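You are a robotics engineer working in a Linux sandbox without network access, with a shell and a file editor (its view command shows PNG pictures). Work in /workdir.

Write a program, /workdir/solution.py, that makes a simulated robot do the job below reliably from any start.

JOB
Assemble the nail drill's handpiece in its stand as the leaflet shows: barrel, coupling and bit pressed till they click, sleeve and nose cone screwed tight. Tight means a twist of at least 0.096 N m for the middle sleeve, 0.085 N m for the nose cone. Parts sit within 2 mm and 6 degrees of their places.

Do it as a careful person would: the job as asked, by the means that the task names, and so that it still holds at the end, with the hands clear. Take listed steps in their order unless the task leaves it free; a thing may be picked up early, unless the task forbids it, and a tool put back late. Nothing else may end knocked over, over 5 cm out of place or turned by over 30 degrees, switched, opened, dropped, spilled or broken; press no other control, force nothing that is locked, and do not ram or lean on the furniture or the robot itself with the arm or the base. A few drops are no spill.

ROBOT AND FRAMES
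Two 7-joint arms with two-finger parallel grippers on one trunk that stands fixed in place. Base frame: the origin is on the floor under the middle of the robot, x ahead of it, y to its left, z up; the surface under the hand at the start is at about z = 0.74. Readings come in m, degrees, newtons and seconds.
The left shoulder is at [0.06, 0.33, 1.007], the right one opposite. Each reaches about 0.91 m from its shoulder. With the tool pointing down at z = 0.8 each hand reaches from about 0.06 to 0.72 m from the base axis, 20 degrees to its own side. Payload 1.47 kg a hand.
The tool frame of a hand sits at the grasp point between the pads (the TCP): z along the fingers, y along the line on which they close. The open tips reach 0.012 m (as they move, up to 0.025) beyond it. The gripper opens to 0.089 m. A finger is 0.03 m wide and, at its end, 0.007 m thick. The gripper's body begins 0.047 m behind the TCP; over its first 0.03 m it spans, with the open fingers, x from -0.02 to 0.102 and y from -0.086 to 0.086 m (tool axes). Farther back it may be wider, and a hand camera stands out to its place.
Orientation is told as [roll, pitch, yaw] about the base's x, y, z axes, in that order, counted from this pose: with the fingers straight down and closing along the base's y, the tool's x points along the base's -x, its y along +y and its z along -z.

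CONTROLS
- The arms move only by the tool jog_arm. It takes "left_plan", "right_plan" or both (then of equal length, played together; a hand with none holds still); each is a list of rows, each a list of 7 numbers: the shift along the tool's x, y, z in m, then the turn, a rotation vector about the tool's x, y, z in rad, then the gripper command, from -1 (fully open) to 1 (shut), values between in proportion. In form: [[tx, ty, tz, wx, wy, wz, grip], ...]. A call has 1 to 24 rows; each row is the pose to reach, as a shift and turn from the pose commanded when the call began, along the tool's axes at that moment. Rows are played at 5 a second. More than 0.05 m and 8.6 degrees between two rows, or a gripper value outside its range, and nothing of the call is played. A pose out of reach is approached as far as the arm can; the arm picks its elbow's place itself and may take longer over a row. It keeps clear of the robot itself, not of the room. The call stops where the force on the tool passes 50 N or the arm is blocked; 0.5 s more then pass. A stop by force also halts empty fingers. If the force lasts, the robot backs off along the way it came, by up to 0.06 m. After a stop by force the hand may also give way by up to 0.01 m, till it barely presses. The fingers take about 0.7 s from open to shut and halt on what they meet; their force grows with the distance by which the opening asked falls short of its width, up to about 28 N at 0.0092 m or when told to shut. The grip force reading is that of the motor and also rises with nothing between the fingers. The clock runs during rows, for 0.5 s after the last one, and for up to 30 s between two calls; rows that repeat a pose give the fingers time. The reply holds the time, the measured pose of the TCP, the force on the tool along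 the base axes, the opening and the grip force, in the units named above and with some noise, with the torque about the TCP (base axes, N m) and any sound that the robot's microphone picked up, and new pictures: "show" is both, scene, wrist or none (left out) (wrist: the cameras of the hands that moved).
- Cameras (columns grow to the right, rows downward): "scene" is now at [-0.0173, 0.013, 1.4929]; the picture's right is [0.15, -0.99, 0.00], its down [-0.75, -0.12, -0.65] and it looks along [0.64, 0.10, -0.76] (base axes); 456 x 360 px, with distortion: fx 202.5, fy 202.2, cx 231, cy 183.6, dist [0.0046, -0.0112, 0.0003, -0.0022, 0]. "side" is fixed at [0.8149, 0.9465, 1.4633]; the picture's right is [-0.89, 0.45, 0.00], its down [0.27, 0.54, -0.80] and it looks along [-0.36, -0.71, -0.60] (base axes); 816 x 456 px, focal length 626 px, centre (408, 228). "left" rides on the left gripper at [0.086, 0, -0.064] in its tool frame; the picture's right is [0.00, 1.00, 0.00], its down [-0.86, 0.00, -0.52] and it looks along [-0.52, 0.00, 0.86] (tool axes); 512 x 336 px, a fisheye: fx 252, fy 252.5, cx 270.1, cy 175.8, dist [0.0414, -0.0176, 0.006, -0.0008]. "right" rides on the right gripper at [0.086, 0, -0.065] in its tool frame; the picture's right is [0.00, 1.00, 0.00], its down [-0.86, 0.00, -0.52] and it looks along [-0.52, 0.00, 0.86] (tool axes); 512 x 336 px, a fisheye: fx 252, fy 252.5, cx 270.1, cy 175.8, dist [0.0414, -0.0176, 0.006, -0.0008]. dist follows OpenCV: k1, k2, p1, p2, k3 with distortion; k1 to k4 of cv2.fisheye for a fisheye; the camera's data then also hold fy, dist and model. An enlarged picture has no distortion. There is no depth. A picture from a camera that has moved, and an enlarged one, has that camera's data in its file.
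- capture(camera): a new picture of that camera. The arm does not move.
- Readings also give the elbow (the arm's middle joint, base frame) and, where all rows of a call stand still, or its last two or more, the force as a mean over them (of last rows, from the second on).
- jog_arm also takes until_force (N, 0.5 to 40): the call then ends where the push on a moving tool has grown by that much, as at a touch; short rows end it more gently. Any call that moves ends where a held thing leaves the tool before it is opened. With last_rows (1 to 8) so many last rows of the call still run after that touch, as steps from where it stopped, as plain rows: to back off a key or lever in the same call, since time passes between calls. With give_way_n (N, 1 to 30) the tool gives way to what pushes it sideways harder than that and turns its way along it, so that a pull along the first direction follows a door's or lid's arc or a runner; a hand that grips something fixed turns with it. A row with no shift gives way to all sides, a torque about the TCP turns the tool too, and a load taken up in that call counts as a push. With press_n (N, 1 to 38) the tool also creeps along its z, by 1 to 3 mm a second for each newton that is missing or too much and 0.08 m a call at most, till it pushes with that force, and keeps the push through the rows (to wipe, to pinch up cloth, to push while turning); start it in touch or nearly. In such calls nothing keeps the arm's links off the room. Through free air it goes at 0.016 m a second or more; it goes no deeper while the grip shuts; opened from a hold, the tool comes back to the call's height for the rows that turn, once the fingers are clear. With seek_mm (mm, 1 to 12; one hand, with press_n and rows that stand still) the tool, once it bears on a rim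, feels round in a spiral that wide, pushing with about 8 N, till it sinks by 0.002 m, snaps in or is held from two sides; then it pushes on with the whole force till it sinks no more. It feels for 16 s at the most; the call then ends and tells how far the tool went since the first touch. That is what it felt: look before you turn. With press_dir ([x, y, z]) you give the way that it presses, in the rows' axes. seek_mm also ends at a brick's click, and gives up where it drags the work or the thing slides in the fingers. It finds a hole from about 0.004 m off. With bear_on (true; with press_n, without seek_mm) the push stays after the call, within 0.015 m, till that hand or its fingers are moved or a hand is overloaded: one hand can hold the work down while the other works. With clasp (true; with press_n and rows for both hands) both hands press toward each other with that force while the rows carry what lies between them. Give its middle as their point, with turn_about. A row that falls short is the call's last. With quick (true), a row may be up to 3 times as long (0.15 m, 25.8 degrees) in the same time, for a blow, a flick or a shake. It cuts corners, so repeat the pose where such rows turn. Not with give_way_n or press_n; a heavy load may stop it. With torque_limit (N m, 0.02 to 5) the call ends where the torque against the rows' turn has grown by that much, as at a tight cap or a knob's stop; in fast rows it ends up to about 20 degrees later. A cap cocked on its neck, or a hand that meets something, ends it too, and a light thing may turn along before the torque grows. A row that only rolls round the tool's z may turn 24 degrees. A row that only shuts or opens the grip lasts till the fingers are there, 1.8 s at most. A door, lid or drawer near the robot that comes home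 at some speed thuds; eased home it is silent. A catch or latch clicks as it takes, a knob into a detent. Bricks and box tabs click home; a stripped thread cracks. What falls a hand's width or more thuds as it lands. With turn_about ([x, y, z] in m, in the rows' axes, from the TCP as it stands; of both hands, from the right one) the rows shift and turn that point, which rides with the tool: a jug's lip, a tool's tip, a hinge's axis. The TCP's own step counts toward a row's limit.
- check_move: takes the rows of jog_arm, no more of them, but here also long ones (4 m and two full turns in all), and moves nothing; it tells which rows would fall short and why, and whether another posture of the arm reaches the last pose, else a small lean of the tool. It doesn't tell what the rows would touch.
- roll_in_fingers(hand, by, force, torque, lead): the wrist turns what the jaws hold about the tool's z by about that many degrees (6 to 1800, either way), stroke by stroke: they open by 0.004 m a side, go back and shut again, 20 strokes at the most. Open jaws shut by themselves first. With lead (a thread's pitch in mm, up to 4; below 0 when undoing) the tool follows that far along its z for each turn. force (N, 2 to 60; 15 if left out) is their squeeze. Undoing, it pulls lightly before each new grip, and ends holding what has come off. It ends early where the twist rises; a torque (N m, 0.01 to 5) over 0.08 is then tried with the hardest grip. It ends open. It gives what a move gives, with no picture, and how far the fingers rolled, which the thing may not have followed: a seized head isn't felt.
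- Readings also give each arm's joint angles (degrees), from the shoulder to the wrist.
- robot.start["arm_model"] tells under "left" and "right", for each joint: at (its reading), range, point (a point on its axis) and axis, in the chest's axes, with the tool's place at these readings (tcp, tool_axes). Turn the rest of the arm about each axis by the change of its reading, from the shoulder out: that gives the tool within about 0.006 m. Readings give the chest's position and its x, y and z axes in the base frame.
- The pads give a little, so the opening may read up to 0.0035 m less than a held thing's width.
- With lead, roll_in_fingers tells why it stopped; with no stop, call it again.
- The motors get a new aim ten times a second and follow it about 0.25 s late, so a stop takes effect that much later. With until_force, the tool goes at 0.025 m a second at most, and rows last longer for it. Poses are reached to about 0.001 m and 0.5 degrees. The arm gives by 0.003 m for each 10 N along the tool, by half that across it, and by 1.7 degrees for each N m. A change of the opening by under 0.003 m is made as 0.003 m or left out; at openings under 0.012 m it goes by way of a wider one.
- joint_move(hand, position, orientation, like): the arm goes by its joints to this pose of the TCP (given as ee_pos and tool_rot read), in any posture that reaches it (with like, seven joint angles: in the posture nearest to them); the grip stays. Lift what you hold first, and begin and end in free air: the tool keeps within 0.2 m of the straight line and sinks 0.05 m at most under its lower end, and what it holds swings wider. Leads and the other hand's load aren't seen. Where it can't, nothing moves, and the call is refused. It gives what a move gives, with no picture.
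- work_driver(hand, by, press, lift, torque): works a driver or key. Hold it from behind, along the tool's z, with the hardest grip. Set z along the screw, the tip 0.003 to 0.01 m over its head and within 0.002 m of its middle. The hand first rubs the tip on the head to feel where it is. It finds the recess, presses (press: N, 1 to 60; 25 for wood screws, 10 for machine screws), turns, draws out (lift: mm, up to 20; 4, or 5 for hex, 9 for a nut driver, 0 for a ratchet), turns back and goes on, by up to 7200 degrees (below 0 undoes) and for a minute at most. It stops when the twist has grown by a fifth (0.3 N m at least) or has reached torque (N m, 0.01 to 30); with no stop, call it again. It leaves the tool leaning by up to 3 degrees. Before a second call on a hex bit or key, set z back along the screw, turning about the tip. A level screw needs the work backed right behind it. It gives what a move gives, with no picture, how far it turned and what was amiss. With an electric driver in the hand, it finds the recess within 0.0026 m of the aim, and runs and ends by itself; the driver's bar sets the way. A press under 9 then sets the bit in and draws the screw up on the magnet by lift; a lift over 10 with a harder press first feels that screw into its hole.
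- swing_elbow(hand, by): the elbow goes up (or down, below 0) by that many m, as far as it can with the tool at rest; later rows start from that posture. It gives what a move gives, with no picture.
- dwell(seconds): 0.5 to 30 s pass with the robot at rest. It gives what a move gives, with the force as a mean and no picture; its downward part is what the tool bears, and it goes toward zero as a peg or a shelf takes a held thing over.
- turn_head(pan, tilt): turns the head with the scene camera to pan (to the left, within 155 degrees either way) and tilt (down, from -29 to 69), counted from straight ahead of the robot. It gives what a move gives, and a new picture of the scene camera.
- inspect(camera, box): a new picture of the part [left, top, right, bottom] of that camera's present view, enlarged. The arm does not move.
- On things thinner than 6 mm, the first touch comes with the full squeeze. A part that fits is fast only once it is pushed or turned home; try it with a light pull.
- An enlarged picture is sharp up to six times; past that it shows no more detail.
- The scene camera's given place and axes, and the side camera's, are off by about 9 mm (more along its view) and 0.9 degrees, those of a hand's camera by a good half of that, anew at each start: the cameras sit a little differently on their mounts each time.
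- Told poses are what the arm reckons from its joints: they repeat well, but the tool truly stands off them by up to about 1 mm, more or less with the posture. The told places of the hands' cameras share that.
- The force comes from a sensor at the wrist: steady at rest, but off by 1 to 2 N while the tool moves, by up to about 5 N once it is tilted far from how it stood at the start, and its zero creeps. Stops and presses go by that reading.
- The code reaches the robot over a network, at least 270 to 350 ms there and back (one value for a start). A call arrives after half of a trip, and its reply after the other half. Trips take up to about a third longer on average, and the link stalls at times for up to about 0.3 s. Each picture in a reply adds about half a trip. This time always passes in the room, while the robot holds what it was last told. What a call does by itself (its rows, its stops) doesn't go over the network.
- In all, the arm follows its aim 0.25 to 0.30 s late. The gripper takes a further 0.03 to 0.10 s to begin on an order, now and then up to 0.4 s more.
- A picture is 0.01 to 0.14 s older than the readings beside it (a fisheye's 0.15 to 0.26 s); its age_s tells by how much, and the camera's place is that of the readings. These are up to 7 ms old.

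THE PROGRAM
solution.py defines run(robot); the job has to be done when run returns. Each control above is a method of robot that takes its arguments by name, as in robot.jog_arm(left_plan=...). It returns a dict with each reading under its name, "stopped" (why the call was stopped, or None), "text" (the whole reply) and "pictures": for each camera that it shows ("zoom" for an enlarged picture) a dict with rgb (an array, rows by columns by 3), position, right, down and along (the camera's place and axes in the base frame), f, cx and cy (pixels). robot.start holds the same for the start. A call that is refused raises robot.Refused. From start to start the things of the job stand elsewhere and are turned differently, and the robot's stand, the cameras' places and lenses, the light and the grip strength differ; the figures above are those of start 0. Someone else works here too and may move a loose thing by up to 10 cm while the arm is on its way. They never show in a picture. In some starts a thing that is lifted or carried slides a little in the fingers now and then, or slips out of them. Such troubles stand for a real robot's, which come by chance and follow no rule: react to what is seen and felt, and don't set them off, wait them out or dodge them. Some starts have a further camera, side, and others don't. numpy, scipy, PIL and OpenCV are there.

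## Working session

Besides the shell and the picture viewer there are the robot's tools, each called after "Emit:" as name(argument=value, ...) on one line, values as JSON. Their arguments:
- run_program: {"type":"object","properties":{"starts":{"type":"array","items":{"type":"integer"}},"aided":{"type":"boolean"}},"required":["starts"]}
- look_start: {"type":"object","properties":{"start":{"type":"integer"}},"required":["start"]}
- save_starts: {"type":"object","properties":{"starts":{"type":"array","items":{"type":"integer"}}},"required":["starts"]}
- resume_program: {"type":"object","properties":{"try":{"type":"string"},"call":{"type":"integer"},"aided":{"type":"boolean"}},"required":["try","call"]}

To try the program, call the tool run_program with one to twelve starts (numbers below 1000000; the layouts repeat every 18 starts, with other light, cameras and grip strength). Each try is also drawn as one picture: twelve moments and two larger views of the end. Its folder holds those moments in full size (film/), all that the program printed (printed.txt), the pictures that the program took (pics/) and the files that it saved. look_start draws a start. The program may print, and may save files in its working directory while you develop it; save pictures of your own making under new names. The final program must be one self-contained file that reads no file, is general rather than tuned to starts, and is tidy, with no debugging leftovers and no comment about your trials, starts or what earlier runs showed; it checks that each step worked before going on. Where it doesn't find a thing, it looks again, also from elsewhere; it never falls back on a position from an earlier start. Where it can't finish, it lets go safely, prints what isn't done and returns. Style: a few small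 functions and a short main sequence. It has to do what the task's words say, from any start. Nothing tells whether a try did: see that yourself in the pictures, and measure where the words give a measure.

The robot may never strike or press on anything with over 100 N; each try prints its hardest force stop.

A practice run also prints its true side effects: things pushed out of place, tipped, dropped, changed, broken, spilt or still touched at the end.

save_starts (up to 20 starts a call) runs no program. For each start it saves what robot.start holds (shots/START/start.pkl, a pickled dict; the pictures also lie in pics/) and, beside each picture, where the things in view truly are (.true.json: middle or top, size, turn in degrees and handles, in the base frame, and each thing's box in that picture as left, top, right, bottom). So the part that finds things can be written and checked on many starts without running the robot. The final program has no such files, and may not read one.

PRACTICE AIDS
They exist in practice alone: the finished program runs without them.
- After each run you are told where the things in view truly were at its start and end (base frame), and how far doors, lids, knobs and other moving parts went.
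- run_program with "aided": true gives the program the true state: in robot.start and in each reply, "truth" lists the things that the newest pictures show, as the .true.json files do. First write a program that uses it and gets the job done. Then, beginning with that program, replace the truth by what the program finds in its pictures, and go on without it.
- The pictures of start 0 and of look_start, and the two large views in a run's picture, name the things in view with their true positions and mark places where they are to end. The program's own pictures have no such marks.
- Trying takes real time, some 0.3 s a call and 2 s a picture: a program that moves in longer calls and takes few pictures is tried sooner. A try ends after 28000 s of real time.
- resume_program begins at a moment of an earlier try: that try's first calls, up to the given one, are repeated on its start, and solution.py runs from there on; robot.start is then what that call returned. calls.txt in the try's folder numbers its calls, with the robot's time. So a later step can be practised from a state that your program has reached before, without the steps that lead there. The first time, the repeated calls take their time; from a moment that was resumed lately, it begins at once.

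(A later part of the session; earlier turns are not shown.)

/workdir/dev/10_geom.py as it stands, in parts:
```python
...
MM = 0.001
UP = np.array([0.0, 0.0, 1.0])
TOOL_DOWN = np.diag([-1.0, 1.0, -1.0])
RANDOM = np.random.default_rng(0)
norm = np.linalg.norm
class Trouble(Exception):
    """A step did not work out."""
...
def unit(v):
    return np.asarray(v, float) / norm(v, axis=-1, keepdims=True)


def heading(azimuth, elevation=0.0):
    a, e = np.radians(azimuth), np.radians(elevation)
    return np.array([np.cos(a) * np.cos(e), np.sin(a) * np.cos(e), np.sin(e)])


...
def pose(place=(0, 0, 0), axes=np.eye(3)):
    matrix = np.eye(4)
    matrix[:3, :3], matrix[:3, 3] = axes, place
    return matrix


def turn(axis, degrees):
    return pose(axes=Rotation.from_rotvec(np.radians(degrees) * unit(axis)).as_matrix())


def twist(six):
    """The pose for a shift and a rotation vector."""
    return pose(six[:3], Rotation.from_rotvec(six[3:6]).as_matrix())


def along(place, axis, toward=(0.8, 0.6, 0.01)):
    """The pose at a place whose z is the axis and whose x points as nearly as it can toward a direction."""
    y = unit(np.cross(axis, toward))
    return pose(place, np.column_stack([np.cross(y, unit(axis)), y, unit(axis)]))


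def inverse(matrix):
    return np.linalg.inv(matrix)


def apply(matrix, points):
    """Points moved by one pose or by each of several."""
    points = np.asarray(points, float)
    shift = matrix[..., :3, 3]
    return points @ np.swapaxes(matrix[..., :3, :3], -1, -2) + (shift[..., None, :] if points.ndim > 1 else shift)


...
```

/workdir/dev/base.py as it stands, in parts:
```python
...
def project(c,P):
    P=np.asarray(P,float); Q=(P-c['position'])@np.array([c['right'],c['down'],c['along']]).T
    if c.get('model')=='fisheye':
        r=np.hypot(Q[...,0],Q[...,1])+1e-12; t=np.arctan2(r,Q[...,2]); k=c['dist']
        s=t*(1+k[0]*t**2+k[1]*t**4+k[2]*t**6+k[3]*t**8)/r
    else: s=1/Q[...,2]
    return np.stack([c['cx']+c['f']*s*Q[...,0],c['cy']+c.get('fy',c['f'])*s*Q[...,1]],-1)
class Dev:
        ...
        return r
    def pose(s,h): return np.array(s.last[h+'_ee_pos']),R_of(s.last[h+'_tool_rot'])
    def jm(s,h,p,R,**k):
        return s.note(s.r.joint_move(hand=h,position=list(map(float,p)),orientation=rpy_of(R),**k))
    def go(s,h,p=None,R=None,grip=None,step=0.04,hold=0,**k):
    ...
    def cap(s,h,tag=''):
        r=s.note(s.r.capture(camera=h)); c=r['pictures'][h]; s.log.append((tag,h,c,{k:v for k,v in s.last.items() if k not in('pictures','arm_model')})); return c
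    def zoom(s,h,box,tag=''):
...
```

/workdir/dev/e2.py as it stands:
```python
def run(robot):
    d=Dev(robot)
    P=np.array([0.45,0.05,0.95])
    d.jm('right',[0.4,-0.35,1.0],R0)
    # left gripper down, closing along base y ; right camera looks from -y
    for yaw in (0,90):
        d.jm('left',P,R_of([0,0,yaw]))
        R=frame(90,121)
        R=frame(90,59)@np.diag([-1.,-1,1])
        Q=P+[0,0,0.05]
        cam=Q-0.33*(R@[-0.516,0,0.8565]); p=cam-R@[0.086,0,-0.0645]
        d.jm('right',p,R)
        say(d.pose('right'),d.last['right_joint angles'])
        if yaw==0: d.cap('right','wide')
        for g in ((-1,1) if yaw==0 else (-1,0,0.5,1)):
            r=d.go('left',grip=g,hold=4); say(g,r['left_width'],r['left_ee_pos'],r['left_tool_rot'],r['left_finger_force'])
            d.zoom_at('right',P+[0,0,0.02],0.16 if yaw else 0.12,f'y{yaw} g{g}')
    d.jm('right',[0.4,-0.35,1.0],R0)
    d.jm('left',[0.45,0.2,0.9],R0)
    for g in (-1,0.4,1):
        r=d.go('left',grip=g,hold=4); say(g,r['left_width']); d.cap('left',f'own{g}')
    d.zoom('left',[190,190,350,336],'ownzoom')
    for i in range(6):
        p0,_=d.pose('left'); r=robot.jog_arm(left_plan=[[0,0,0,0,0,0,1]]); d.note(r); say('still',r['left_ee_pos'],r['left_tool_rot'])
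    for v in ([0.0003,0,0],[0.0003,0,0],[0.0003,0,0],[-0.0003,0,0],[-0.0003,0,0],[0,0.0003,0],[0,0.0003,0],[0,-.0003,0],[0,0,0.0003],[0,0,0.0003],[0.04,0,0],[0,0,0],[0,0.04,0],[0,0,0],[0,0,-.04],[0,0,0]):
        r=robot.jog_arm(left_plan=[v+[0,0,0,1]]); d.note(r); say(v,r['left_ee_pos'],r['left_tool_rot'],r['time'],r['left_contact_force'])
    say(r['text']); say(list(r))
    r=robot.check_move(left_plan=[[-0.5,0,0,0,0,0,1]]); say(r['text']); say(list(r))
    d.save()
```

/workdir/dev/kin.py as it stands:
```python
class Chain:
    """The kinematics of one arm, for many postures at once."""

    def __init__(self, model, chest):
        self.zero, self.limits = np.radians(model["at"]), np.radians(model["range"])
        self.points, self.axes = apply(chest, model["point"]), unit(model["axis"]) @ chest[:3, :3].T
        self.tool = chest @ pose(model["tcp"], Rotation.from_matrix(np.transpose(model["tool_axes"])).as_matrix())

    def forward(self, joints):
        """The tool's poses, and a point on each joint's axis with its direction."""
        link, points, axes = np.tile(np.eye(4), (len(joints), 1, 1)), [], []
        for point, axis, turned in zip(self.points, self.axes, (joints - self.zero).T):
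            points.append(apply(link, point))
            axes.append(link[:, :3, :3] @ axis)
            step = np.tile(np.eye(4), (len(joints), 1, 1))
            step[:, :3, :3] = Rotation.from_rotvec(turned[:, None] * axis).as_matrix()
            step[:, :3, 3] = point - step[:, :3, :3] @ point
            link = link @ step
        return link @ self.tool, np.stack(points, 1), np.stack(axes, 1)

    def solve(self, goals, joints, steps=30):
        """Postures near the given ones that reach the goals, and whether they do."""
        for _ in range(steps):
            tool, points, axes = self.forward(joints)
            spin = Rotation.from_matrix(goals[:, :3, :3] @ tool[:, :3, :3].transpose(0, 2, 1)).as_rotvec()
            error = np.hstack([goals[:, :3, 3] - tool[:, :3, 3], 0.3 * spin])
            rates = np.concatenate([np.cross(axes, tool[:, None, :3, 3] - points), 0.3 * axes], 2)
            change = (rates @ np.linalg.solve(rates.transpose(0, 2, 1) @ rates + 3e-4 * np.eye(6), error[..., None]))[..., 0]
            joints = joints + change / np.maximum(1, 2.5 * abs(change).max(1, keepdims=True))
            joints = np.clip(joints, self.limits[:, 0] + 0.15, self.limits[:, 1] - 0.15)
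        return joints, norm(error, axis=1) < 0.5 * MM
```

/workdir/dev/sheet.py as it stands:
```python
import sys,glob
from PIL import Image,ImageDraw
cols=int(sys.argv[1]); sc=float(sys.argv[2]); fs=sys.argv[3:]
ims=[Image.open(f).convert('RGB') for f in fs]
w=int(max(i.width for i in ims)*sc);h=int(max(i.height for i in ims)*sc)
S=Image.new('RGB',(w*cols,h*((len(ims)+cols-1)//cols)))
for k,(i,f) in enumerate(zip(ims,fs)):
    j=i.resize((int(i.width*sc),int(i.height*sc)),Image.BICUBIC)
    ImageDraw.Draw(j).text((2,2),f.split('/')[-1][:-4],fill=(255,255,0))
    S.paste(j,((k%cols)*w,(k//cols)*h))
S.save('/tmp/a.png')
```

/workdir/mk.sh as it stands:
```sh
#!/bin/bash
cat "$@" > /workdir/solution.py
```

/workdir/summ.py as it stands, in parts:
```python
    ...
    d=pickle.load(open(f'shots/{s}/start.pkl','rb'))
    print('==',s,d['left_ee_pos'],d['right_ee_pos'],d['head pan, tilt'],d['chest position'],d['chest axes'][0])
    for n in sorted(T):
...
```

```bash
cd /workdir; rm dev/kin.py; cat > dev/20_arm.py <<'E'

# ---------------------------------------------------------------- solids and clearance

class Solid:
    """A box (three half sizes) or a cylinder (radius, half length) that the hands keep off."""

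    def __init__(self, where, *half):
        self.middle, self.into, self.half = where[:3, 3], inverse(where), half

    def distance(self, points):
        x, y, z = np.moveaxis(apply(self.into, points), -1, 0)
        spans = (np.hypot(x, y), abs(z)) if len(self.half) == 2 else (abs(x), abs(y), abs(z))
        return np.max([span - half for span, half in zip(spans, self.half)], 0)


def clearance(solids, points, radii):
    """For each set of balls, its least distance from the solids."""
    least = np.full(len(points), 1.0)
    for solid in solids:
        least = np.minimum(least, (solid.distance(points) - radii).min(1))
    return least


def fingertip(opening):
    """How far the tips reach beyond the TCP: the fingers swing on 55 mm links."""
    return np.sqrt(0.055 ** 2 - (opening / 2 - 0.0089) ** 2) - 0.030


def finger_balls(opening):
    """Balls (x, y, z, radius) in the tool frame that fill the two fingers."""
    rim = [(x, 3.5) for x in (-11.3, -5.5, 0, 5.5, 11.3)] + [(x, z) for x in (-11.5, 0, 11.5) for z in (9, 15, 22, 30)]
    balls = [(x, 3.5, back, 3.5) for x, back in rim] + [(x, 9, back, 4) for x in (-4, 4) for back in (13, 20, 28)]
    balls += [(0, 13, 44, 13), (0, 29, 56, 12), (0, 38, 68, 12)]
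    return np.array([(x * MM, side * (opening / 2 + y * MM), fingertip(opening) - back * MM, r * MM)
                     for x, y, back, r in balls for side in (-1, 1)])


HAND_BALLS = MM * np.array(
    [(0, y, -72, 28) for y in (-28, 0, 28)] + [(0, y, -108, 37) for y in (-17, 17)]
    + [(0, 0, z, 46) for z in (-150, -195, -240)] + [(88, 0, -70, 27), (55, 0, -92, 17)])


def hand_solids(tool, opening):
    """What a hand hides from a camera, and the room that it takes."""
    tip = fingertip(opening)
    solids = [Solid(tool @ pose([0, 0, -0.16]), 0.035, 0.048, 0.113), Solid(tool @ pose([0.088, 0, -0.088]), 0.018, 0.018, 0.018)]
    for side in (-1, 1):
        for out, back, half in ((3.5, 19, (15, 3.5, 19)), (9.5, 27, (8, 3.5, 19)), (20, 57, (13, 20, 18))):
            solids.append(Solid(tool @ pose([0, side * (opening / 2 + out * MM), tip - back * MM]), *np.multiply(half, MM)))
    return solids


# ---------------------------------------------------------------- arms

class Chain:
    """The kinematics of one arm, for many postures at once."""

    EASY = np.radians([0, 20, 0, 95, 0, 60, 0])
    STRAIN = np.array([0.3, 0.3, 0.6, 0.6, 0.3, 0.2, 0.12])

    def __init__(self, model, chest):
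        self.zero, self.limits = np.radians(model["at"]), np.radians(model["range"])
        self.points, self.axes = apply(chest, model["point"]), unit(model["axis"]) @ chest[:3, :3].T
        self.tool = chest @ pose(model["tcp"], Rotation.from_matrix(np.transpose(model["tool_axes"])).as_matrix())

    def forward(self, joints):
        """The tool's poses, and a point on each joint's axis with its direction."""
        link, points, axes = np.tile(np.eye(4), (len(joints), 1, 1)), [], []
        for point, axis, turned in zip(self.points, self.axes, (joints - self.zero).T):
            points.append(apply(link, point))
            axes.append(link[:, :3, :3] @ axis)
            step = np.tile(np.eye(4), (len(joints), 1, 1))
            step[:, :3, :3] = Rotation.from_rotvec(turned[:, None] * axis).as_matrix()
            step[:, :3, 3] = point - step[:, :3, :3] @ point
            link = link @ step
        return link @ self.tool, np.stack(points, 1), np.stack(axes, 1)

    def solve(self, goals, joints, steps=25):
        """Postures near the given ones that reach the goals, and whether they do."""
        low, high = self.limits[:, 0] + 0.17, self.limits[:, 1] - 0.17
        for step in range(steps):
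            tool, points, axes = self.forward(joints)
            spin = Rotation.from_matrix(goals[:, :3, :3] @ tool[:, :3, :3].transpose(0, 2, 1)).as_rotvec()
            error = np.hstack([goals[:, :3, 3] - tool[:, :3, 3], 0.3 * spin])
            rates = np.concatenate([np.cross(axes, tool[:, None, :3, 3] - points), 0.3 * axes], 2)
            if step == 0:
                joints = joints + np.outer((spin * axes[:, 6]).sum(1), np.eye(7)[6])
                continue
            change = (rates @ np.linalg.solve(rates.transpose(0, 2, 1) @ rates + 3e-4 * np.eye(6), error[..., None]))[..., 0]
            joints = joints + change / np.maximum(1, 2.5 * abs(change).max(1, keepdims=True))
            joints[:, 6] = (joints[:, 6] + np.pi) % (2 * np.pi) - np.pi
            joints[:, :6] = np.clip(joints[:, :6], low[:6], high[:6])
        return joints, (norm(error, axis=1) < 0.5 * MM) & (abs(joints[:, 6]) < high[6])

    def balls(self, joints):
        """Middles and radii of balls that fill the wrist and the forearm."""
        tool, points, axes = self.forward(joints)
        wrist, elbow = points[:, 5], points[:, 3]
        forearm = axes[:, 4] * ((elbow - wrist) * axes[:, 4]).sum(1, keepdims=True)
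        middles = [wrist + share * forearm for share in (0, 0.2, 0.4, 0.6, 0.8)] + [(wrist + points[:, 6]) / 2, elbow]
        return np.stack(middles, 1), np.array([0.068, 0.068, 0.06, 0.055, 0.055, 0.055, 0.075])

    def postures(self, goals, solids):
        """The easiest posture for each goal and its strain, which is infinite where there is none."""
        reach = goals[:, :3, 3] - 0.25 * goals[:, :3, 2] - self.points[0]
        seeds = np.radians([[0, 20, 0, 95, 0, 60, 0], [-25, 25, 25, 95, 90, 50, 0], [25, 25, -25, 95, -90, 50, 0],
                            [25, 25, -25, 95, 90, 50, 0], [-25, 25, 25, 95, -90, 50, 0]])
        joints = np.tile(seeds, (len(goals), 1))
        joints[:, 0] += np.repeat(np.arctan2(reach[:, 1], reach[:, 0]) * self.axes[0, 2], len(seeds))
        joints, reached = self.solve(np.repeat(goals, len(seeds), 0), joints)
        strain = (joints - self.EASY) ** 2 @ self.STRAIN + 8 * np.maximum(0, 0.75 - joints[:, 3])
        strain[~reached | (clearance(solids, *self.balls(joints)) < 0.02)] = np.inf
        best = np.arange(len(goals)) * len(seeds) + strain.reshape(len(goals), -1).argmin(1)
        return joints[best], strain[best]


class Rig:
    """The robot with its latest readings."""

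    def __init__(self, robot):
        self.robot, self.readings = robot, dict(robot.start)
        self.left, self.right = Arm(self, "left", 1), Arm(self, "right", -1)
        self.left.other, self.right.other = self.right, self.left
        self.arms = [self.left, self.right]

    def call(self, control, **arguments):
        try:
            reply = getattr(self.robot, control)(**arguments)
        except self.robot.Refused as refusal:
            raise Trouble(f"{control} was refused: {refusal}") from refusal
        self.readings.update(reply)
        return reply


class Arm:
    OPEN = 0.0888
    CAMERA = pose([0.086, 0, -0.0645], np.transpose([[0, 1, 0], [-0.8565, 0, -0.5161], [-0.5161, 0, 0.8565]]))

    def __init__(self, rig, name, side):
        start = rig.readings
        self.rig, self.name, self.side, self.other = rig, name, side, None
        self.chain = Chain(start["arm_model"][name], pose(start["chest position"], np.transpose(start["chest axes"])))
        self.lens = start["pictures"][name]
        self.mount_error = np.eye(4)
        self.asked = self.OPEN
        self.load = np.zeros((0, 4))

    def reading(self, key):
        return np.array(self.rig.readings[f"{self.name}_{key}"], float)

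    @property
    def tool(self):
        axes = Rotation.from_euler("xyz", self.reading("tool_rot"), degrees=True).as_matrix() @ TOOL_DOWN
        return pose(self.reading("ee_pos"), axes)

    @property
    def joints(self):
        return np.radians(self.reading("joint angles"))

    @property
    def opening(self):
        return float(self.reading("width"))

    def solids(self):
        middles, radii = self.chain.balls(self.joints[None])
        return hand_solids(self.tool, self.opening) + [Solid(pose(m), r, r) for m, r in zip(middles[0], radii)]

    def room(self, tools, solids):
        """How far the hand, with what it holds, stays from the solids at each of the tool poses."""
        balls = np.vstack([finger_balls(self.opening), HAND_BALLS, self.load])
        return clearance(solids, apply(tools, balls[:, :3]), balls[:, 3])

    def jog(self, *goals, opening=None, pace=0.035, hold=0, **options):
        """Moves the tool in straight lines through the goals; hold repeats the last one."""
        self.asked = self.asked if opening is None else opening
        grip = float(np.clip(1 - 2 * self.asked / self.OPEN, -1, 1))
        path, last = [], self.tool
        for goal in goals or [last]:
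            way = inverse(last) @ goal
            whole = np.r_[way[:3, 3], Rotation.from_matrix(way[:3, :3]).as_rotvec()]
            count = int(max(1, np.ceil(norm(whole[:3]) / pace), np.ceil(norm(whole[3:]) / 0.12)))
            path += [last @ twist(whole * step / count) for step in range(1, count + 1)]
            last = goal
        path += [last] * hold
        for first in range(0, len(path), 24):
            ways = inverse(self.tool) @ np.array(path[first:first + 24])
            rows = np.column_stack([ways[:, :3, 3], Rotation.from_matrix(ways[:, :3, :3]).as_rotvec(), [grip] * len(ways)])
            reply = self.rig.call("jog_arm", **{f"{self.name}_plan": rows.tolist()}, **options)
            if reply["stopped"]:
                break
        return reply

    def shifted(self, shift):
        return pose(shift) @ self.tool

    def swing(self, joints):
        """Goes to a posture along the straight line between the joint angles."""
        start = self.joints
        count = int(np.ceil((abs(joints - start) * [1, 1, 1, 1, 0.7, 0.7, 0.2]).max() / 0.9))
        for posture in np.linspace(start, joints, count + 1)[1:]:
            tool = self.chain.forward(posture[None])[0][0]
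            orientation = Rotation.from_matrix(tool[:3, :3] @ TOOL_DOWN).as_euler("xyz", degrees=True)
            self.rig.call("joint_move", hand=self.name, position=tool[:3, 3].tolist(),
                          orientation=orientation.tolist(), like=np.degrees(posture).tolist())

    def travel(self, goal, joints, solids):
        """Goes to a pose in free air, lifting and drawing back as far as the way needs."""
        solids = solids + self.other.solids()
        ends = np.array([self.tool, goal])
        for up, back in ((0, 0), (0.04, 0), (0.09, 0.02), (0.15, 0.06), (0.22, 0.1), (0.26, 0.2)):
            raised = ends.copy()
            raised[:, 2, 3] = np.maximum(ends[:, 2, 3], ends[:, 2, 3].min() + up)
            raised[:, 0, 3] -= np.clip(ends[:, 0, 3] - 0.4, 0, back)
            postures, reached = self.chain.solve(raised, np.array([self.joints, joints]))
            path = np.linspace(*postures, 30)
            rises = np.concatenate([np.linspace(end, top, 8) for end, top in zip(ends, raised)])
            if (reached.all() and self.room(self.chain.forward(path)[0], solids).min() > 0.02
                    and clearance(solids, *self.chain.balls(path)).min() > 0.015
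                    and self.room(rises, solids).min() > min(0.008, self.room(ends, solids).min() - MM)):
                break
        else:
            raise Trouble(f"the {self.name} hand finds no clear way")
        if norm(raised[0] - ends[0]) > MM:
            self.jog(raised[0])
        self.swing(postures[1])
        if norm(raised[1] - ends[1]) > MM:
            self.jog(goal)

    def reach(self, goals, solids, costs=0.0, room=0.025):
        """Goes to the easiest of several poses and tells which one it was."""
        goals, everything = np.array(goals), solids + self.other.solids()
        joints, strain = self.chain.postures(goals, everything)
        strain = strain + costs + 0.1 * abs(joints - self.joints).max(1)
        strain[self.room(goals, everything) < room] = np.inf
        for best in np.argsort(strain)[:min(6, np.isfinite(strain).sum())]:
            try:
                self.travel(goals[best], joints[best], solids)
                return best
            except Trouble:
                continue
        raise Trouble(f"the {self.name} hand cannot get there")

    def looks(self, target, direction, distance, rolls=range(0, 360, 45)):
        """Tool poses from which the camera, standing off in a direction, sees the target clear of the fingers."""
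        camera = along(target + distance * direction, -direction, -UP) @ turn(UP, -90)
        return [camera @ turn(UP, roll) @ turn([1, 0, 0], -8) @ inverse(self.CAMERA) for roll in rolls]

    def picture(self, target, size):
        """An enlarged picture, some size across, of a point."""
        x, y, z = apply(inverse(self.tool @ self.mount_error @ self.CAMERA), target)
        off = np.arctan2(np.hypot(x, y), z)
        off *= 1 + np.polyval([*self.lens["dist"][::-1], 0], off ** 2)
        middle = [self.lens["cx"], self.lens["cy"]] + self.lens["f"] * off * unit([x, y])
        half = np.clip(self.lens["f"] * np.arctan(size / 2 / norm([x, y, z])), 43, 165)
        middle = np.clip(middle, half, np.subtract(self.lens["rgb"].shape[1::-1], half))
        box = np.r_[middle - half, middle + half].round().astype(int).tolist()
        shot = self.rig.call("inspect", camera=self.name, box=box)["pictures"]["zoom"]
        return View(shot, self.tool @ self.mount_error @ inverse(self.tool))

E
cat > dev/30_vision.py <<'E'

# ---------------------------------------------------------------- pictures

class View:
    """An undistorted picture and the pose of the camera that took it."""

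    def __init__(self, shot, correction=np.eye(4)):
        axes = Rotation.from_matrix(np.column_stack([shot["right"], shot["down"], shot["along"]])).as_matrix()
        self.camera = correction @ pose(shot["position"], axes)
        self.rgb, self.focal, self.centre = np.asarray(shot["rgb"]), shot["f"], np.array([shot["cx"], shot["cy"]]) - 0.5
        self.blurred = {}

    @property
    def eye(self):
        return self.camera[:3, 3]

    def pixels(self, points):
        local = apply(inverse(self.camera), points)
        return self.centre + self.focal * local[..., :2] / np.maximum(local[..., 2:], 1e-6)

    def ground(self, pixels, height):
        """Where the rays through the pixels meet a level plane."""
        flat = (np.asarray(pixels, float) - self.centre) / self.focal
        rays = np.concatenate([flat, np.ones_like(flat[..., :1])], -1) @ self.camera[:3, :3].T
        return self.eye + rays * (height - self.eye[2]) / np.minimum(rays[..., 2:], -1e-6)

    def edges(self, level):
        """Each pixel's edge as a vector at twice its normal's angle, of length up to 1, blurred by 2 ** level."""
        if not self.blurred:
            image = cv2.GaussianBlur(np.sqrt(self.rgb.astype(np.float32) + 6), (0, 0), 0.9)
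            dx, dy = cv2.Sobel(image, -1, 1, 0), cv2.Sobel(image, -1, 0, 1)
            vectors = np.dstack([(dx * dx - dy * dy).sum(2), (2 * dx * dy).sum(2)])
            power = norm(vectors, axis=2)
            floor = 0.3 + 3 * np.median(power) + 0.7 * cv2.GaussianBlur(power, (0, 0), 2)
            self.blurred[0] = vectors / (power + floor)[..., None]
        if level not in self.blurred:
            self.blurred[level] = cv2.GaussianBlur(self.blurred[0], (0, 0), 0.6 * 2 ** level) * 2 ** (level - 1)
        return self.blurred[level]


def sample(image, pixels):
    """The image's values at a table of pixels; zero outside."""
    return cv2.remap(image, np.clip(pixels, -9, 9000).astype(np.float32), None, cv2.INTER_LINEAR)


class Shape:
    """A body of revolution about z: its section as a closed row of (radius, height) in mm."""

    def __init__(self, *section):
        self.section = np.array(section, float) * MM
        self.radius, self.length = self.section.max(0)
        self.inside = np.zeros((int(self.length * 1e4) + 3, int(self.radius * 1e4) + 3), np.uint8)
        cv2.fillPoly(self.inside, [np.round(self.section * 1e4 + [0, 1]).astype(np.int32)], 255)
        self.inside = cv2.erode(self.inside, np.ones((3, 3)))

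    def outline(self, where, eye, blinds=(), count=300):
        """Points on the rims and flanks that an eye sees, and the directions of these lines."""
        local = apply(inverse(where), eye)
        facing, starts, ends = np.arctan2(local[1], local[0]), self.section, np.roll(self.section, -1, 0)
        spacing = (np.pi * starts[:, 0].sum() + 2 * self.length) / count
        marks = []
        for (r0, z0), (r1, z1) in zip(starts, ends):
            marks += [(r0, z0, a, 0, 0, 1) for a in np.linspace(0, 2 * np.pi, int(2 * np.pi * r0 / spacing), endpoint=False)]
            limb = (r0 + (r1 - r0) * (local[2] - z0) / (z1 - z0)) / np.hypot(*local[:2]) if z1 > z0 else 2
            if abs(limb) < 1:
                marks += [(r0 + t * (r1 - r0), z0 + t * (z1 - z0), facing + side * np.arccos(limb), r1 - r0, z1 - z0, 0)
                          for t in np.arange(0.25 * spacing, z1 - z0, 0.5 * spacing) / (z1 - z0) for side in (-1, 1)]
        r, z, a, outward, upward, around = np.array(marks).T
        points = np.column_stack([r * np.cos(a), r * np.sin(a), z])
        lines = np.column_stack([outward * np.cos(a) - around * np.sin(a), outward * np.sin(a) + around * np.cos(a), upward])
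        sight = points[:, None] + unit(local - points)[:, None] * np.geomspace(0.3 * MM, 0.1, 30)[:, None]
        seen = ~sample(self.inside, np.dstack([norm(sight[..., :2], axis=2) * 1e4, sight[..., 2] * 1e4 + 1])).any(1)
        if len(blinds):
            seen &= clearance(blinds, apply(where, sight[:, 10:]), 0) > 0
        return apply(where, points[seen]), unit(lines[seen]) @ where[:3, :3].T


class Match:
    """How well lines in space lie on the edges of a view, for many small motions of them."""

    def __init__(self, view, points, lines, middle):
        self.view, self.at = view, view.pixels(points)
        dx, dy = unit(view.pixels(points + 1e-4 * lines) - self.at + 1e-9).T
        self.normals = np.column_stack([dy * dy - dx * dx, -2 * dx * dy]).astype(np.float32)
        motions = [np.broadcast_to(e, points.shape) for e in np.eye(3)] + [np.cross(e, points - middle) for e in np.eye(3)]
        self.rates = np.array([(view.pixels(points + 1e-5 * m) - self.at).ravel() / 1e-5 for m in motions])

    def sums(self, motions, blur=0.0):
        level = int(np.clip(np.log2(max(blur, 1e-3)) + 0.5, 0, 4))
        pixels = self.at + (motions @ self.rates).reshape(len(motions), -1, 2)
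        return sample(self.view.edges(level), pixels).reshape(len(motions), -1) @ self.normals.ravel()


def align(outline, where, middle, views, spread, rounds=12, tries=400):
    """Moves a pose, by about the rows of spread (shift and turn about the middle), till its outline lies on the
    edges of the views. Gives the new pose and the share of the outline that is found."""
    spread = np.array(spread, float)
    found, scatter = np.zeros(len(spread)), np.eye(len(spread))
    for stage in range(3):
        base, moved = found, pose(middle) @ twist(found @ spread) @ pose(-middle) @ where
        outlines = [(view, *outline(moved, view.eye)) for view in views]
        matches = [Match(*each, middle + found @ spread[:, :3]) for each in outlines if len(each[1])]
        count = max(1, sum(len(match.at) for match in matches))
        for _ in range(rounds // 3):
            guesses = RANDOM.multivariate_normal(found, scatter, tries)
            blur = [0.35 * np.sqrt(np.mean(((guesses[:30] - found) @ spread @ m.rates) ** 2)) for m in matches]
            scores = sum(m.sums((guesses - base) @ spread, b) for m, b in zip(matches, blur)) / count
            elite = guesses[np.argsort(0.002 * (guesses ** 2).sum(1) - scores)[:tries // 16]]
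            scatter = 0.8 * np.atleast_2d(np.cov(elite.T)) + 0.2 * np.outer(*[elite.mean(0) - found] * 2) + 0.06 * scatter
            found = elite.mean(0)
    score = sum(m.sums((found - base)[None] @ spread)[0] for m in matches) / count
    return pose(middle) @ twist(found @ spread) @ pose(-middle) @ where, float(score)


def fit(shape, where, views, shift, tilt=0.0, rise=None, blinds=(), **effort):
    """Aligns a shape that may be off by a shift (a rise, if that differs) and a tilt in degrees."""
    spread = [[shift, 0, 0, 0, 0, 0], [0, shift, 0, 0, 0, 0], [0, 0, shift if rise is None else rise, 0, 0, 0]]
    spread += [[0, 0, 0, *np.radians(tilt) * axis] for axis in where[:3, :2].T if tilt]
    middle = apply(where, [0, 0, shape.length / 2])
    return align(lambda at, eye: shape.outline(at, eye, blinds), where, middle, views, spread, **effort)

E
cat > dev/hooks.py <<'E'

import pickle, time, traceback
_out = open('out.txt', 'w') if 'NOLOG' not in globals() else None
LOG = []
TRUTH = {}
def say(*a):
    print(' '.join(str(np.round(x, 4).tolist()) if isinstance(x, (np.ndarray, float)) else str(x) for x in a), file=_out, flush=True)
def note_truth(r):
    for t in r.get('truth') or []:
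        TRUTH[t['name']] = t
_call = Rig.call
NCALL = [0]
TAG = ['']
def call(self, control, **a):
    try:
        r = _call(self, control, **a)
    except Trouble as e:
        say('  !refused', e); raise
    NCALL[0] += 1
    note_truth(r)
    extra = [l for l in r['text'].split('\n') if not l.startswith(('left_', 'right_', 'chest', 'head', 'time', 'left joints', 'right joints'))]
    if control not in ('inspect', 'capture', 'turn_head', 'check_move') and (extra or r['stopped']):
        say('  #%d' % NCALL[0], control, r['stopped'], ' | '.join(extra)[:400])
    if control == 'inspect':
        shot = dict(r['pictures']['zoom']); shot['png'] = cv2.imencode('.png', shot.pop('rgb'))[1]
        arm = getattr(self, a['camera'], None)
        LOG.append(dict(tag=TAG[0], n=NCALL[0], cam=a['camera'], box=a['box'], shot=shot, mount=None if arm is None else arm.mount_error,
                        tools={x.name: x.tool for x in self.arms}, widths={x.name: x.opening for x in self.arms}, truth=dict(TRUTH)))
    return r
Rig.call = call
def save_log():
    pickle.dump(LOG, open('log.pkl', 'wb'))
E
cat > dev/e3.py <<'E'

def run(robot):
    rig = Rig(robot); note_truth(robot.start)
    S = np.array(TRUTH['handpiece stand']['centre']); S[2] = 0.78
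    solids = [Solid(pose([0.7, 0, 0.64]), 0.5, 1, 0.1), Solid(pose([0.7, 0, 0.78]), 0.25, 0.6, 0.04), Solid(pose([0.87, 0, 0.87]), 0.1, 0.45, 0.135)]
    try:
        for arm in rig.arms:
            arm.reach([pose([0.33, arm.side * 0.42, 1.0], TOOL_DOWN)], solids)
        rig.call('turn_head', pan=0, tilt=48)
        TAG[0] = 'scene'; rig.call('inspect', camera='scene', box=[130, 110, 330, 268])
        for arm in rig.arms:
            for w in (0.0888, 0.045):
                arm.jog(opening=w, hold=3)
                TAG[0] = 'fingers'; arm.picture(apply(arm.tool, [0, 0, 0.01]), 0.13 if w > 0.05 else 0.08)
            arm.jog(opening=0.0888, hold=2)
            for az, el, dist, rolls in ((180 - arm.side * 35, 55, 0.22, (0, 100, -100)), (180 - arm.side * 70, 40, 0.14, (0, 120))):
                d = heading(az, el)
                for roll in rolls:
                    g = along(S + dist * d, -d, UP) @ turn(UP, roll)
                    t = time.time()
                    try: arm.reach([g], solids)
                    except Trouble as e: say(e); continue
                    say(arm.name, az, roll, np.degrees(arm.joints).round(), (arm.tool - g)[:3, 3], time.time() - t)
                    TAG[0] = 'stand'; arm.picture(S, 0.15)
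            arm.reach([pose([0.33, arm.side * 0.42, 1.0], TOOL_DOWN)], solids)
    except Exception:
        say(traceback.format_exc())
    save_log()
E
./mk.sh dev/10_geom.py dev/20_arm.py dev/30_vision.py dev/hooks.py dev/e3.py
```

```text
(no output)
```

Emit:
run_program(starts=[2], aided=true)

```text
start 2: the program ran to its end; ended at 79 s after 36 calls; force stops 0; side effects: none; picture: runs/005_start2/film.png
truly, at the start (base frame, m): handpiece stand middle [0.602, 0.0, 0.772], turned -90.0 degrees; drill motor middle [0.619, 0.225, 0.783], turned -112.0 degrees; ball bearing middle [0.642, -0.1, 0.76], turned -90.0 degrees; chuck spindle middle [0.642, -0.165, 0.777], turned -90.0 degrees; lock ring middle [0.508, -0.165, 0.758], turned 18.0 degrees; handpiece barrel middle [0.631, 0.323, 0.753], turned -16.0 degrees; shaft coupling middle [0.705, 0.022, 0.749], turned 15.0 degrees; middle sleeve middle [0.71, 0.077, 0.753], turned 11.0 degrees; nose cone middle [0.51, -0.017, 0.763], turned 140.0 degrees; handpiece lesson board middle [0.592, 0.0, 0.755], turned -90.0 degrees
truly, at the end (base frame, m): handpiece stand middle [0.602, 0.0, 0.772], turned -90.0 degrees; drill motor middle [0.619, 0.225, 0.783], turned -112.0 degrees; ball bearing middle [0.642, -0.1, 0.76], turned -90.0 degrees; chuck spindle middle [0.642, -0.165, 0.777], turned -90.0 degrees; lock ring middle [0.508, -0.165, 0.758], turned 18.0 degrees; handpiece barrel middle [0.631, 0.323, 0.753], turned -16.0 degrees; shaft coupling middle [0.705, 0.022, 0.749], turned 15.0 degrees; middle sleeve middle [0.71, 0.077, 0.753], turned 11.0 degrees; nose cone middle [0.51, -0.017, 0.763], turned 140.0 degrees; pink t-shirt middle [0.699, -0.417, 0.784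], its own corners (two of the hem, then the upper outer ends) [[0.605, -0.425, 0.743], [0.709, -0.399, 0.742], [0.618, -0.546, 0.752], [0.63, -0.358, 0.741]], the middle of its top edge [0.809, -0.449, 0.745], 12% lying open
```

```bash
cd /workdir; R=$(ls -d runs/* | tail -1); cat $R/out.txt; python3 dev/sheet.py 5 0.6 $(ls $R/pics/*zoom.png)
```

```text
left 145 0 [27.0, -9.0, 4.0, 143.0, 13.0, 11.0, -16.0] [-0.0001, 0.0002, -0.0] 2.7316
left 145 100 [31.0, -9.0, 1.0, 143.0, 13.0, 11.0, -115.0] [0.0005, -0.0003, 0.0001] 1.9482
left 145 -100 [17.0, -9.0, 15.0, 143.0, 20.0, 11.0, 79.0] [-0.0003, 0.0003, -0.0003] 2.9163
left 110 0 [-6.0, 16.0, 22.0, 126.0, 79.0, 34.0, -124.0] [0.0003, -0.0002, 0.0003] 3.5789
the left hand cannot get there
right 215 0 [29.0, -9.0, 3.0, 143.0, 12.0, 11.0, -15.0] [-0.0004, 0.0002, -0.0004] 3.437
right 215 100 [18.0, -9.0, 14.0, 143.0, 19.0, 11.0, 80.0] [-0.0003, 0.0003, -0.0] 2.185
right 215 -100 [28.0, -9.0, 3.0, 143.0, 14.0, 11.0, -117.0] [-0.0002, -0.0002, -0.0002] 3.2924
right 250 0 [-5.0, 16.0, 21.0, 126.0, 80.0, 35.0, -124.0] [0.0002, 0.0005, -0.0007] 1.8739
the right hand cannot get there
```

View /tmp/a.png

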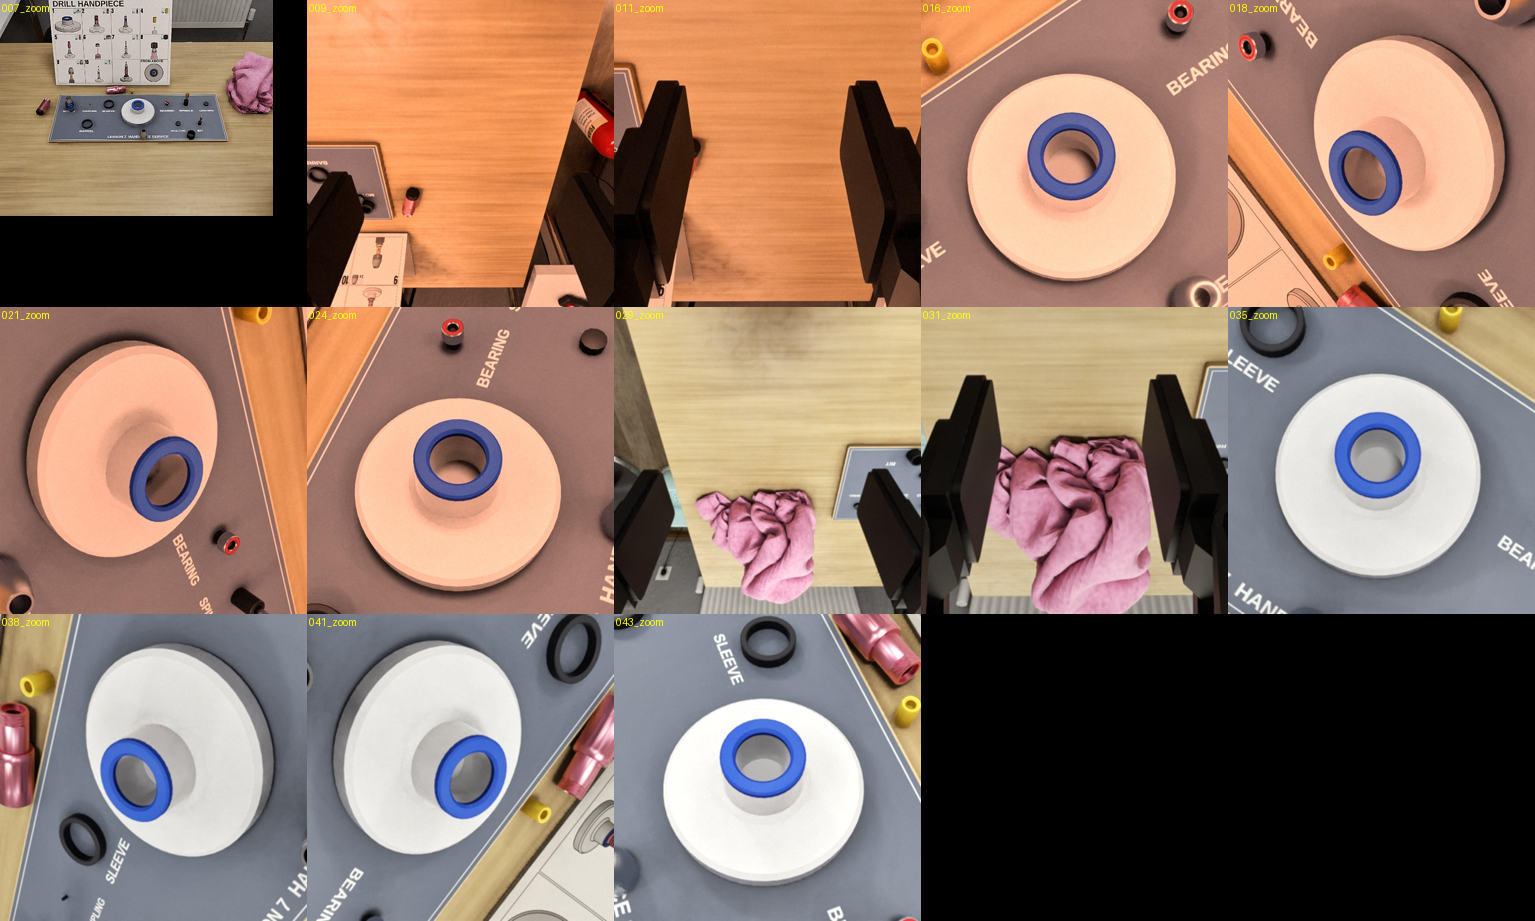

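```bash
cd /workdir; cat > dev/off.py <<'E'
import sys,glob,pickle,time,os
NOLOG=1
for _f in sorted(glob.glob('/workdir/dev/[1-8][0-9]_*.py')): exec(compile(open(_f).read(),_f,'exec'))
np.set_printoptions(precision=4,suppress=True,linewidth=200)
def load(run):
    d=glob.glob(f'/workdir/runs/{int(run):03d}_*')[0]
    L=pickle.load(open(d+'/log.pkl','rb'))
    for e in L:
        if 'png' in e.get('shot',{}): e['shot']['rgb']=cv2.imdecode(e['shot']['png'],1)
    return L
def view_of(e,mount=None):
    if e['cam']=='scene': return View(e['shot'])
    T=e['tools'][e['cam']]; m=e['mount'] if mount is None else mount
    v=View(e['shot'],T@m@inverse(T)); v.tool=T
    if e.get('gains') is not None: v.gains=e['gains']
    return v
def draw(v,items,scale=1,crop=None,col=(0,255,0)):
    im=cv2.resize(v.rgb,None,fx=scale,fy=scale,interpolation=cv2.INTER_CUBIC).copy()
    for pts in items:
        if len(pts)==0: continue
        for u in (v.pixels(pts)+0.5)*scale-0.5:
            if 0<=u[0]<im.shape[1]-1 and 0<=u[1]<im.shape[0]-1: im[int(round(u[1])),int(round(u[0]))]=col
    return im
def sheet(ims,cols,path='/tmp/a.png'):
    h=max(i.shape[0] for i in ims);w=max(i.shape[1] for i in ims)
    S=np.zeros((h*((len(ims)+cols-1)//cols),w*cols,3),np.uint8)
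    for k,i in enumerate(ims): S[k//cols*h:k//cols*h+i.shape[0],k%cols*w:k%cols*w+i.shape[1]]=i
    cv2.imwrite(path,S[...,::-1])
def circle_map(pairs,rs,zs,half=None):
    "pairs: (view, where)"
    out=0
    for v,W in pairs:
        loc=apply(inverse(W),v.eye); f=np.arctan2(loc[1],loc[0])
        a=f+(np.linspace(-1.45,1.45,40) if half else np.linspace(0,2*np.pi,72,endpoint=False))
        Z,R,A=np.meshgrid(zs,rs,a,indexing='ij')
        P=np.stack([R*np.cos(A),R*np.sin(A),Z],-1).reshape(len(zs),-1,3); Q=np.stack([R*np.cos(A+1e-3),R*np.sin(A+1e-3),Z],-1).reshape(len(zs),-1,3)
        u=v.pixels(apply(W,P)); d=unit(v.pixels(apply(W,Q))-u+1e-12)
        E=sample(v.edges(0),u); s=E[...,0]*(d[...,1]**2-d[...,0]**2)-2*E[...,1]*d[...,0]*d[...,1]
        out=out+s.reshape(len(zs),len(rs),-1).mean(2)
    return out/len(pairs)
def peaks(M,rs,zs,n=14,thr=0.1):
    D=cv2.dilate(M.astype(np.float32),np.ones((7,7))); i,j=np.where((M.astype(np.float32)>=D)&(M>thr)); o=np.argsort(-M[i,j])[:n]
    return sorted([(round(rs[j[k]]*1e3,2),round(zs[i[k]]*1e3,2),round(float(M[i[k],j[k]]),2)) for k in o],key=lambda t:t[1])
E
cat > /tmp/t.py <<'E'
exec(open('dev/off.py').read())
L=load(5)
S=Shape((0,0),(55,0),(55,12),(52,14),(21,14),(21,46),(15,46),(13.3,44),(13.3,14),(0,14))
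W=pose([0.602,0,0.749])
pairs=[];ims=[]
for e in L:
    if e['tag']!='stand': continue
    v=view_of(e); t=time.time()
    W1,s=fit(S,W,[v],0.006,0.6,rounds=18)
    print(e['cam'],W1[:3,3],W1[:3,2],s,time.time()-t); pairs.append((v,W1)); ims.append(draw(v,[S.outline(W1,v.eye,count=1500)[0]]))
rs=np.arange(10,58,0.2)*MM; zs=np.arange(-3,50,0.2)*MM
print(peaks(circle_map(pairs,rs,zs),rs,zs))
sheet([ims[1],ims[3],ims[7]],3)
E
python3 /tmp/t.py
```

```text
left [0.6011 0.0024 0.7602] [ 0.0023 -0.0066  1.    ] 0.5230855941772461 0.06527113914489746
left [0.5991 0.0008 0.7592] [-0.0094 -0.0024  1.    ] 0.4343181550502777 0.055466651916503906
left [0.5996 0.0047 0.7587] [-0.002   0.0021  1.    ] 0.45042550563812256 0.056028127670288086
left [0.6021 0.0048 0.7588] [-0.0033 -0.0038  1.    ] 0.4780798852443695 0.05428647994995117
right [0.6034 0.0032 0.755 ] [-0.003  -0.0031  1.    ] 0.540209174156189 0.05325794219970703
right [ 0.6044 -0.002   0.7539] [-0.0064  0.0032  1.    ] 0.47395071387290955 0.05388998985290527
right [0.599  0.001  0.7521] [ 0.0039 -0.0022  1.    ] 0.4657648205757141 0.05214524269104004
right [0.6012 0.0019 0.7545] [-0.006  -0.0063  1.    ] 0.4870792329311371 0.0531158447265625
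[(np.float64(55.0), np.float64(-0.4), 0.33), (np.float64(57.8), np.float64(5.4), 0.35), (np.float64(55.0), np.float64(11.6), 0.74), (np.float64(52.0), np.float64(14.8), 0.49), (np.float64(22.0), np.float64(18.6), 0.33), (np.float64(17.6), np.float64(34.2), 0.35), (np.float64(18.4), np.float64(35.6), 0.31), (np.float64(15.0), np.float64(36.6), 0.33), (np.float64(13.0), np.float64(39.6), 0.62), (np.float64(21.4), np.float64(40.4), 0.61), (np.float64(13.4), np.float64(41.0), 0.68), (np.float64(21.0), np.float64(41.6), 0.64), (np.float64(14.8), np.float64(42.6), 0.64), (np.float64(20.2), np.float64(43.0), 0.55)]
```

View /tmp/a.png

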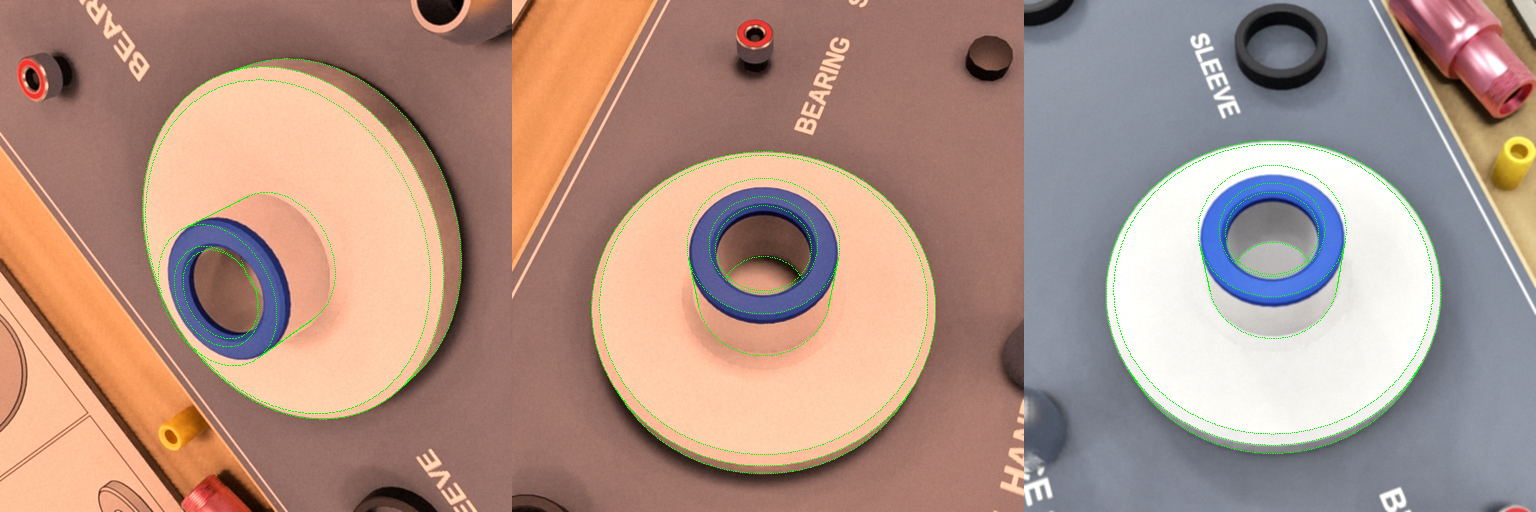

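```bash
cd /workdir; cat >> dev/hooks.py <<'E'
SIZES = {'handpiece stand': 'stand', 'drill motor': 'motor', 'ball bearing': 'bearing', 'chuck spindle': 'spindle', 'lock ring': 'ring', 'handpiece barrel': 'barrel',
         'shaft coupling': 'coupling', 'middle sleeve': 'sleeve', 'nose cone': 'cone', 'carbide barrel bit': 'bit'}
def true_solids():
    out = [Solid(pose([0.7, 0, 0.64]), 0.5, 1, 0.1)]
    b = TRUTH['handpiece lesson board']['centre']
    out += [Solid(pose([b[0], b[1], 0.755]), 0.1, 0.28, 0.015), Solid(pose([b[0] + 0.27, b[1], 0.87]), 0.1, 0.3, 0.135), Solid(pose([b[0] + 0.11, b[1] - 0.42, 0.8]), 0.11, 0.06)]
    for n, t in TRUTH.items():
        if n in SIZES:
            out.append(Solid(pose(t['centre']), t['size'][0] / 2 if t['tilt'] < 20 else t['size'][2] / 2, (t['foot_top_z'][1] - t['foot_top_z'][0]) / 2))
    return out
E
cat > dev/e4.py <<'E'

def run(robot):
    rig = Rig(robot); note_truth(robot.start)
    solids = true_solids()
    C = {SIZES[n]: np.array(t['centre']) for n, t in TRUTH.items() if n in SIZES}
    def shoot(arm, name, az, el, dist, size):
        try: arm.reach(arm.looks(C[name], heading(az, el), dist), solids, room=0.015)
        except Trouble as e: say(name, az, el, e); return
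        TAG[0] = name; arm.picture(C[name], size)
    try:
        for arm in rig.arms:
            arm.reach([pose([0.33, arm.side * 0.42, 1.0], TOOL_DOWN)], solids)
        for arm in rig.arms:
            s = arm.side
            for az, el, dist in ((180, 14, .25), (180 - s * 60, 25, .2), (180 - s * 20, 40, .2), (180 - s * 90, 45, .22), (180, 70, .2)):
                shoot(arm, 'stand', az, el, dist, 0.15)
            for name in (('barrel', 'motor', 'sleeve', 'coupling') if s > 0 else ('bearing', 'spindle', 'bit', 'ring', 'cone')):
                size = {'barrel': .09, 'motor': .095, 'sleeve': .09, 'spindle': .08, 'bit': .06}.get(name, 0.05)
                views = ((180, 14, .23), (180 - s * 75, 22, .2), (180 + s * 40, 35, .19), (180, 80, .19))
                if name in ('barrel', 'sleeve', 'coupling', 'cone'):
                    views = ((90, 22, .21), (135, 25, .21), (180, 22, .21), (225, 25, .21), (270, 25, .21), (180, 80, .19))
                for az, el, dist in views:
                    shoot(arm, name, az, el, dist, size)
            arm.reach([pose([0.33, arm.side * 0.42, 1.0], TOOL_DOWN)], solids)
    except Exception:
        say(traceback.format_exc())
    save_log()
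E
./mk.sh dev/10_geom.py dev/20_arm.py dev/30_vision.py dev/hooks.py dev/e4.py
```

```text
(no output)
```

Emit:
run_program(starts=[1], aided=true)

```text
start 1: the program ran to its end; ended at 331 s after 193 calls; force stops 0; side effects: none; picture: runs/006_start1/film.png
truly, at the start (base frame, m): handpiece stand middle [0.663, -0.071, 0.772], turned 0.0 degrees; drill motor middle [0.687, 0.243, 0.774], turned 158.0 degrees; ball bearing middle [0.652, -0.153, 0.76], turned -90.0 degrees; chuck spindle middle [0.652, -0.218, 0.777], turned -90.0 degrees; lock ring middle [0.52, -0.078, 0.758], turned -144.0 degrees; handpiece barrel middle [0.638, 0.285, 0.753], turned 66.0 degrees; shaft coupling middle [0.73, 0.013, 0.746], turned 35.0 degrees; middle sleeve middle [0.609, 0.057, 0.763], turned -47.0 degrees; nose cone middle [0.435, -0.159, 0.751], turned -82.0 degrees; carbide barrel bit middle [0.566, -0.253, 0.769], turned -90.0 degrees; handpiece lesson board middle [0.603, -0.053, 0.755], turned -90.0 degrees
truly, at the end (base frame, m): handpiece stand middle [0.663, -0.071, 0.772], turned 0.0 degrees; drill motor middle [0.687, 0.243, 0.774], turned 158.0 degrees; ball bearing middle [0.652, -0.153, 0.76], turned -90.0 degrees; chuck spindle middle [0.652, -0.218, 0.777], turned -90.0 degrees; lock ring middle [0.52, -0.078, 0.758], turned -144.0 degrees; handpiece barrel middle [0.638, 0.285, 0.753], turned 66.0 degrees; shaft coupling middle [0.73, 0.013, 0.746], turned 35.0 degrees; middle sleeve middle [0.609, 0.057, 0.763], turned -47.0 degrees; nose cone middle [0.435, -0.159, 0.751], turned -82.0 degrees; carbide barrel bit middle [0.566, -0.253, 0.769], turned -90.0 degrees; pink t-shirt middle [0.699, -0.467,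 0.784], its own corners (two of the hem, then the upper outer ends) [[0.605, -0.475, 0.743], [0.709, -0.449, 0.742], [0.618, -0.596, 0.752], [0.63, -0.408, 0.741]], the middle of its top edge [0.809, -0.499, 0.745], 12% lying open
```

```bash
cd /workdir; R=$(ls -d runs/* | tail -1); cat $R/out.txt; ls $R/pics/*zoom.png | wc -l
```

```text
coupling 90 22 the left hand cannot get there
coupling 270 25 the left hand cannot get there
spindle 255 22 the right hand cannot get there
51
```

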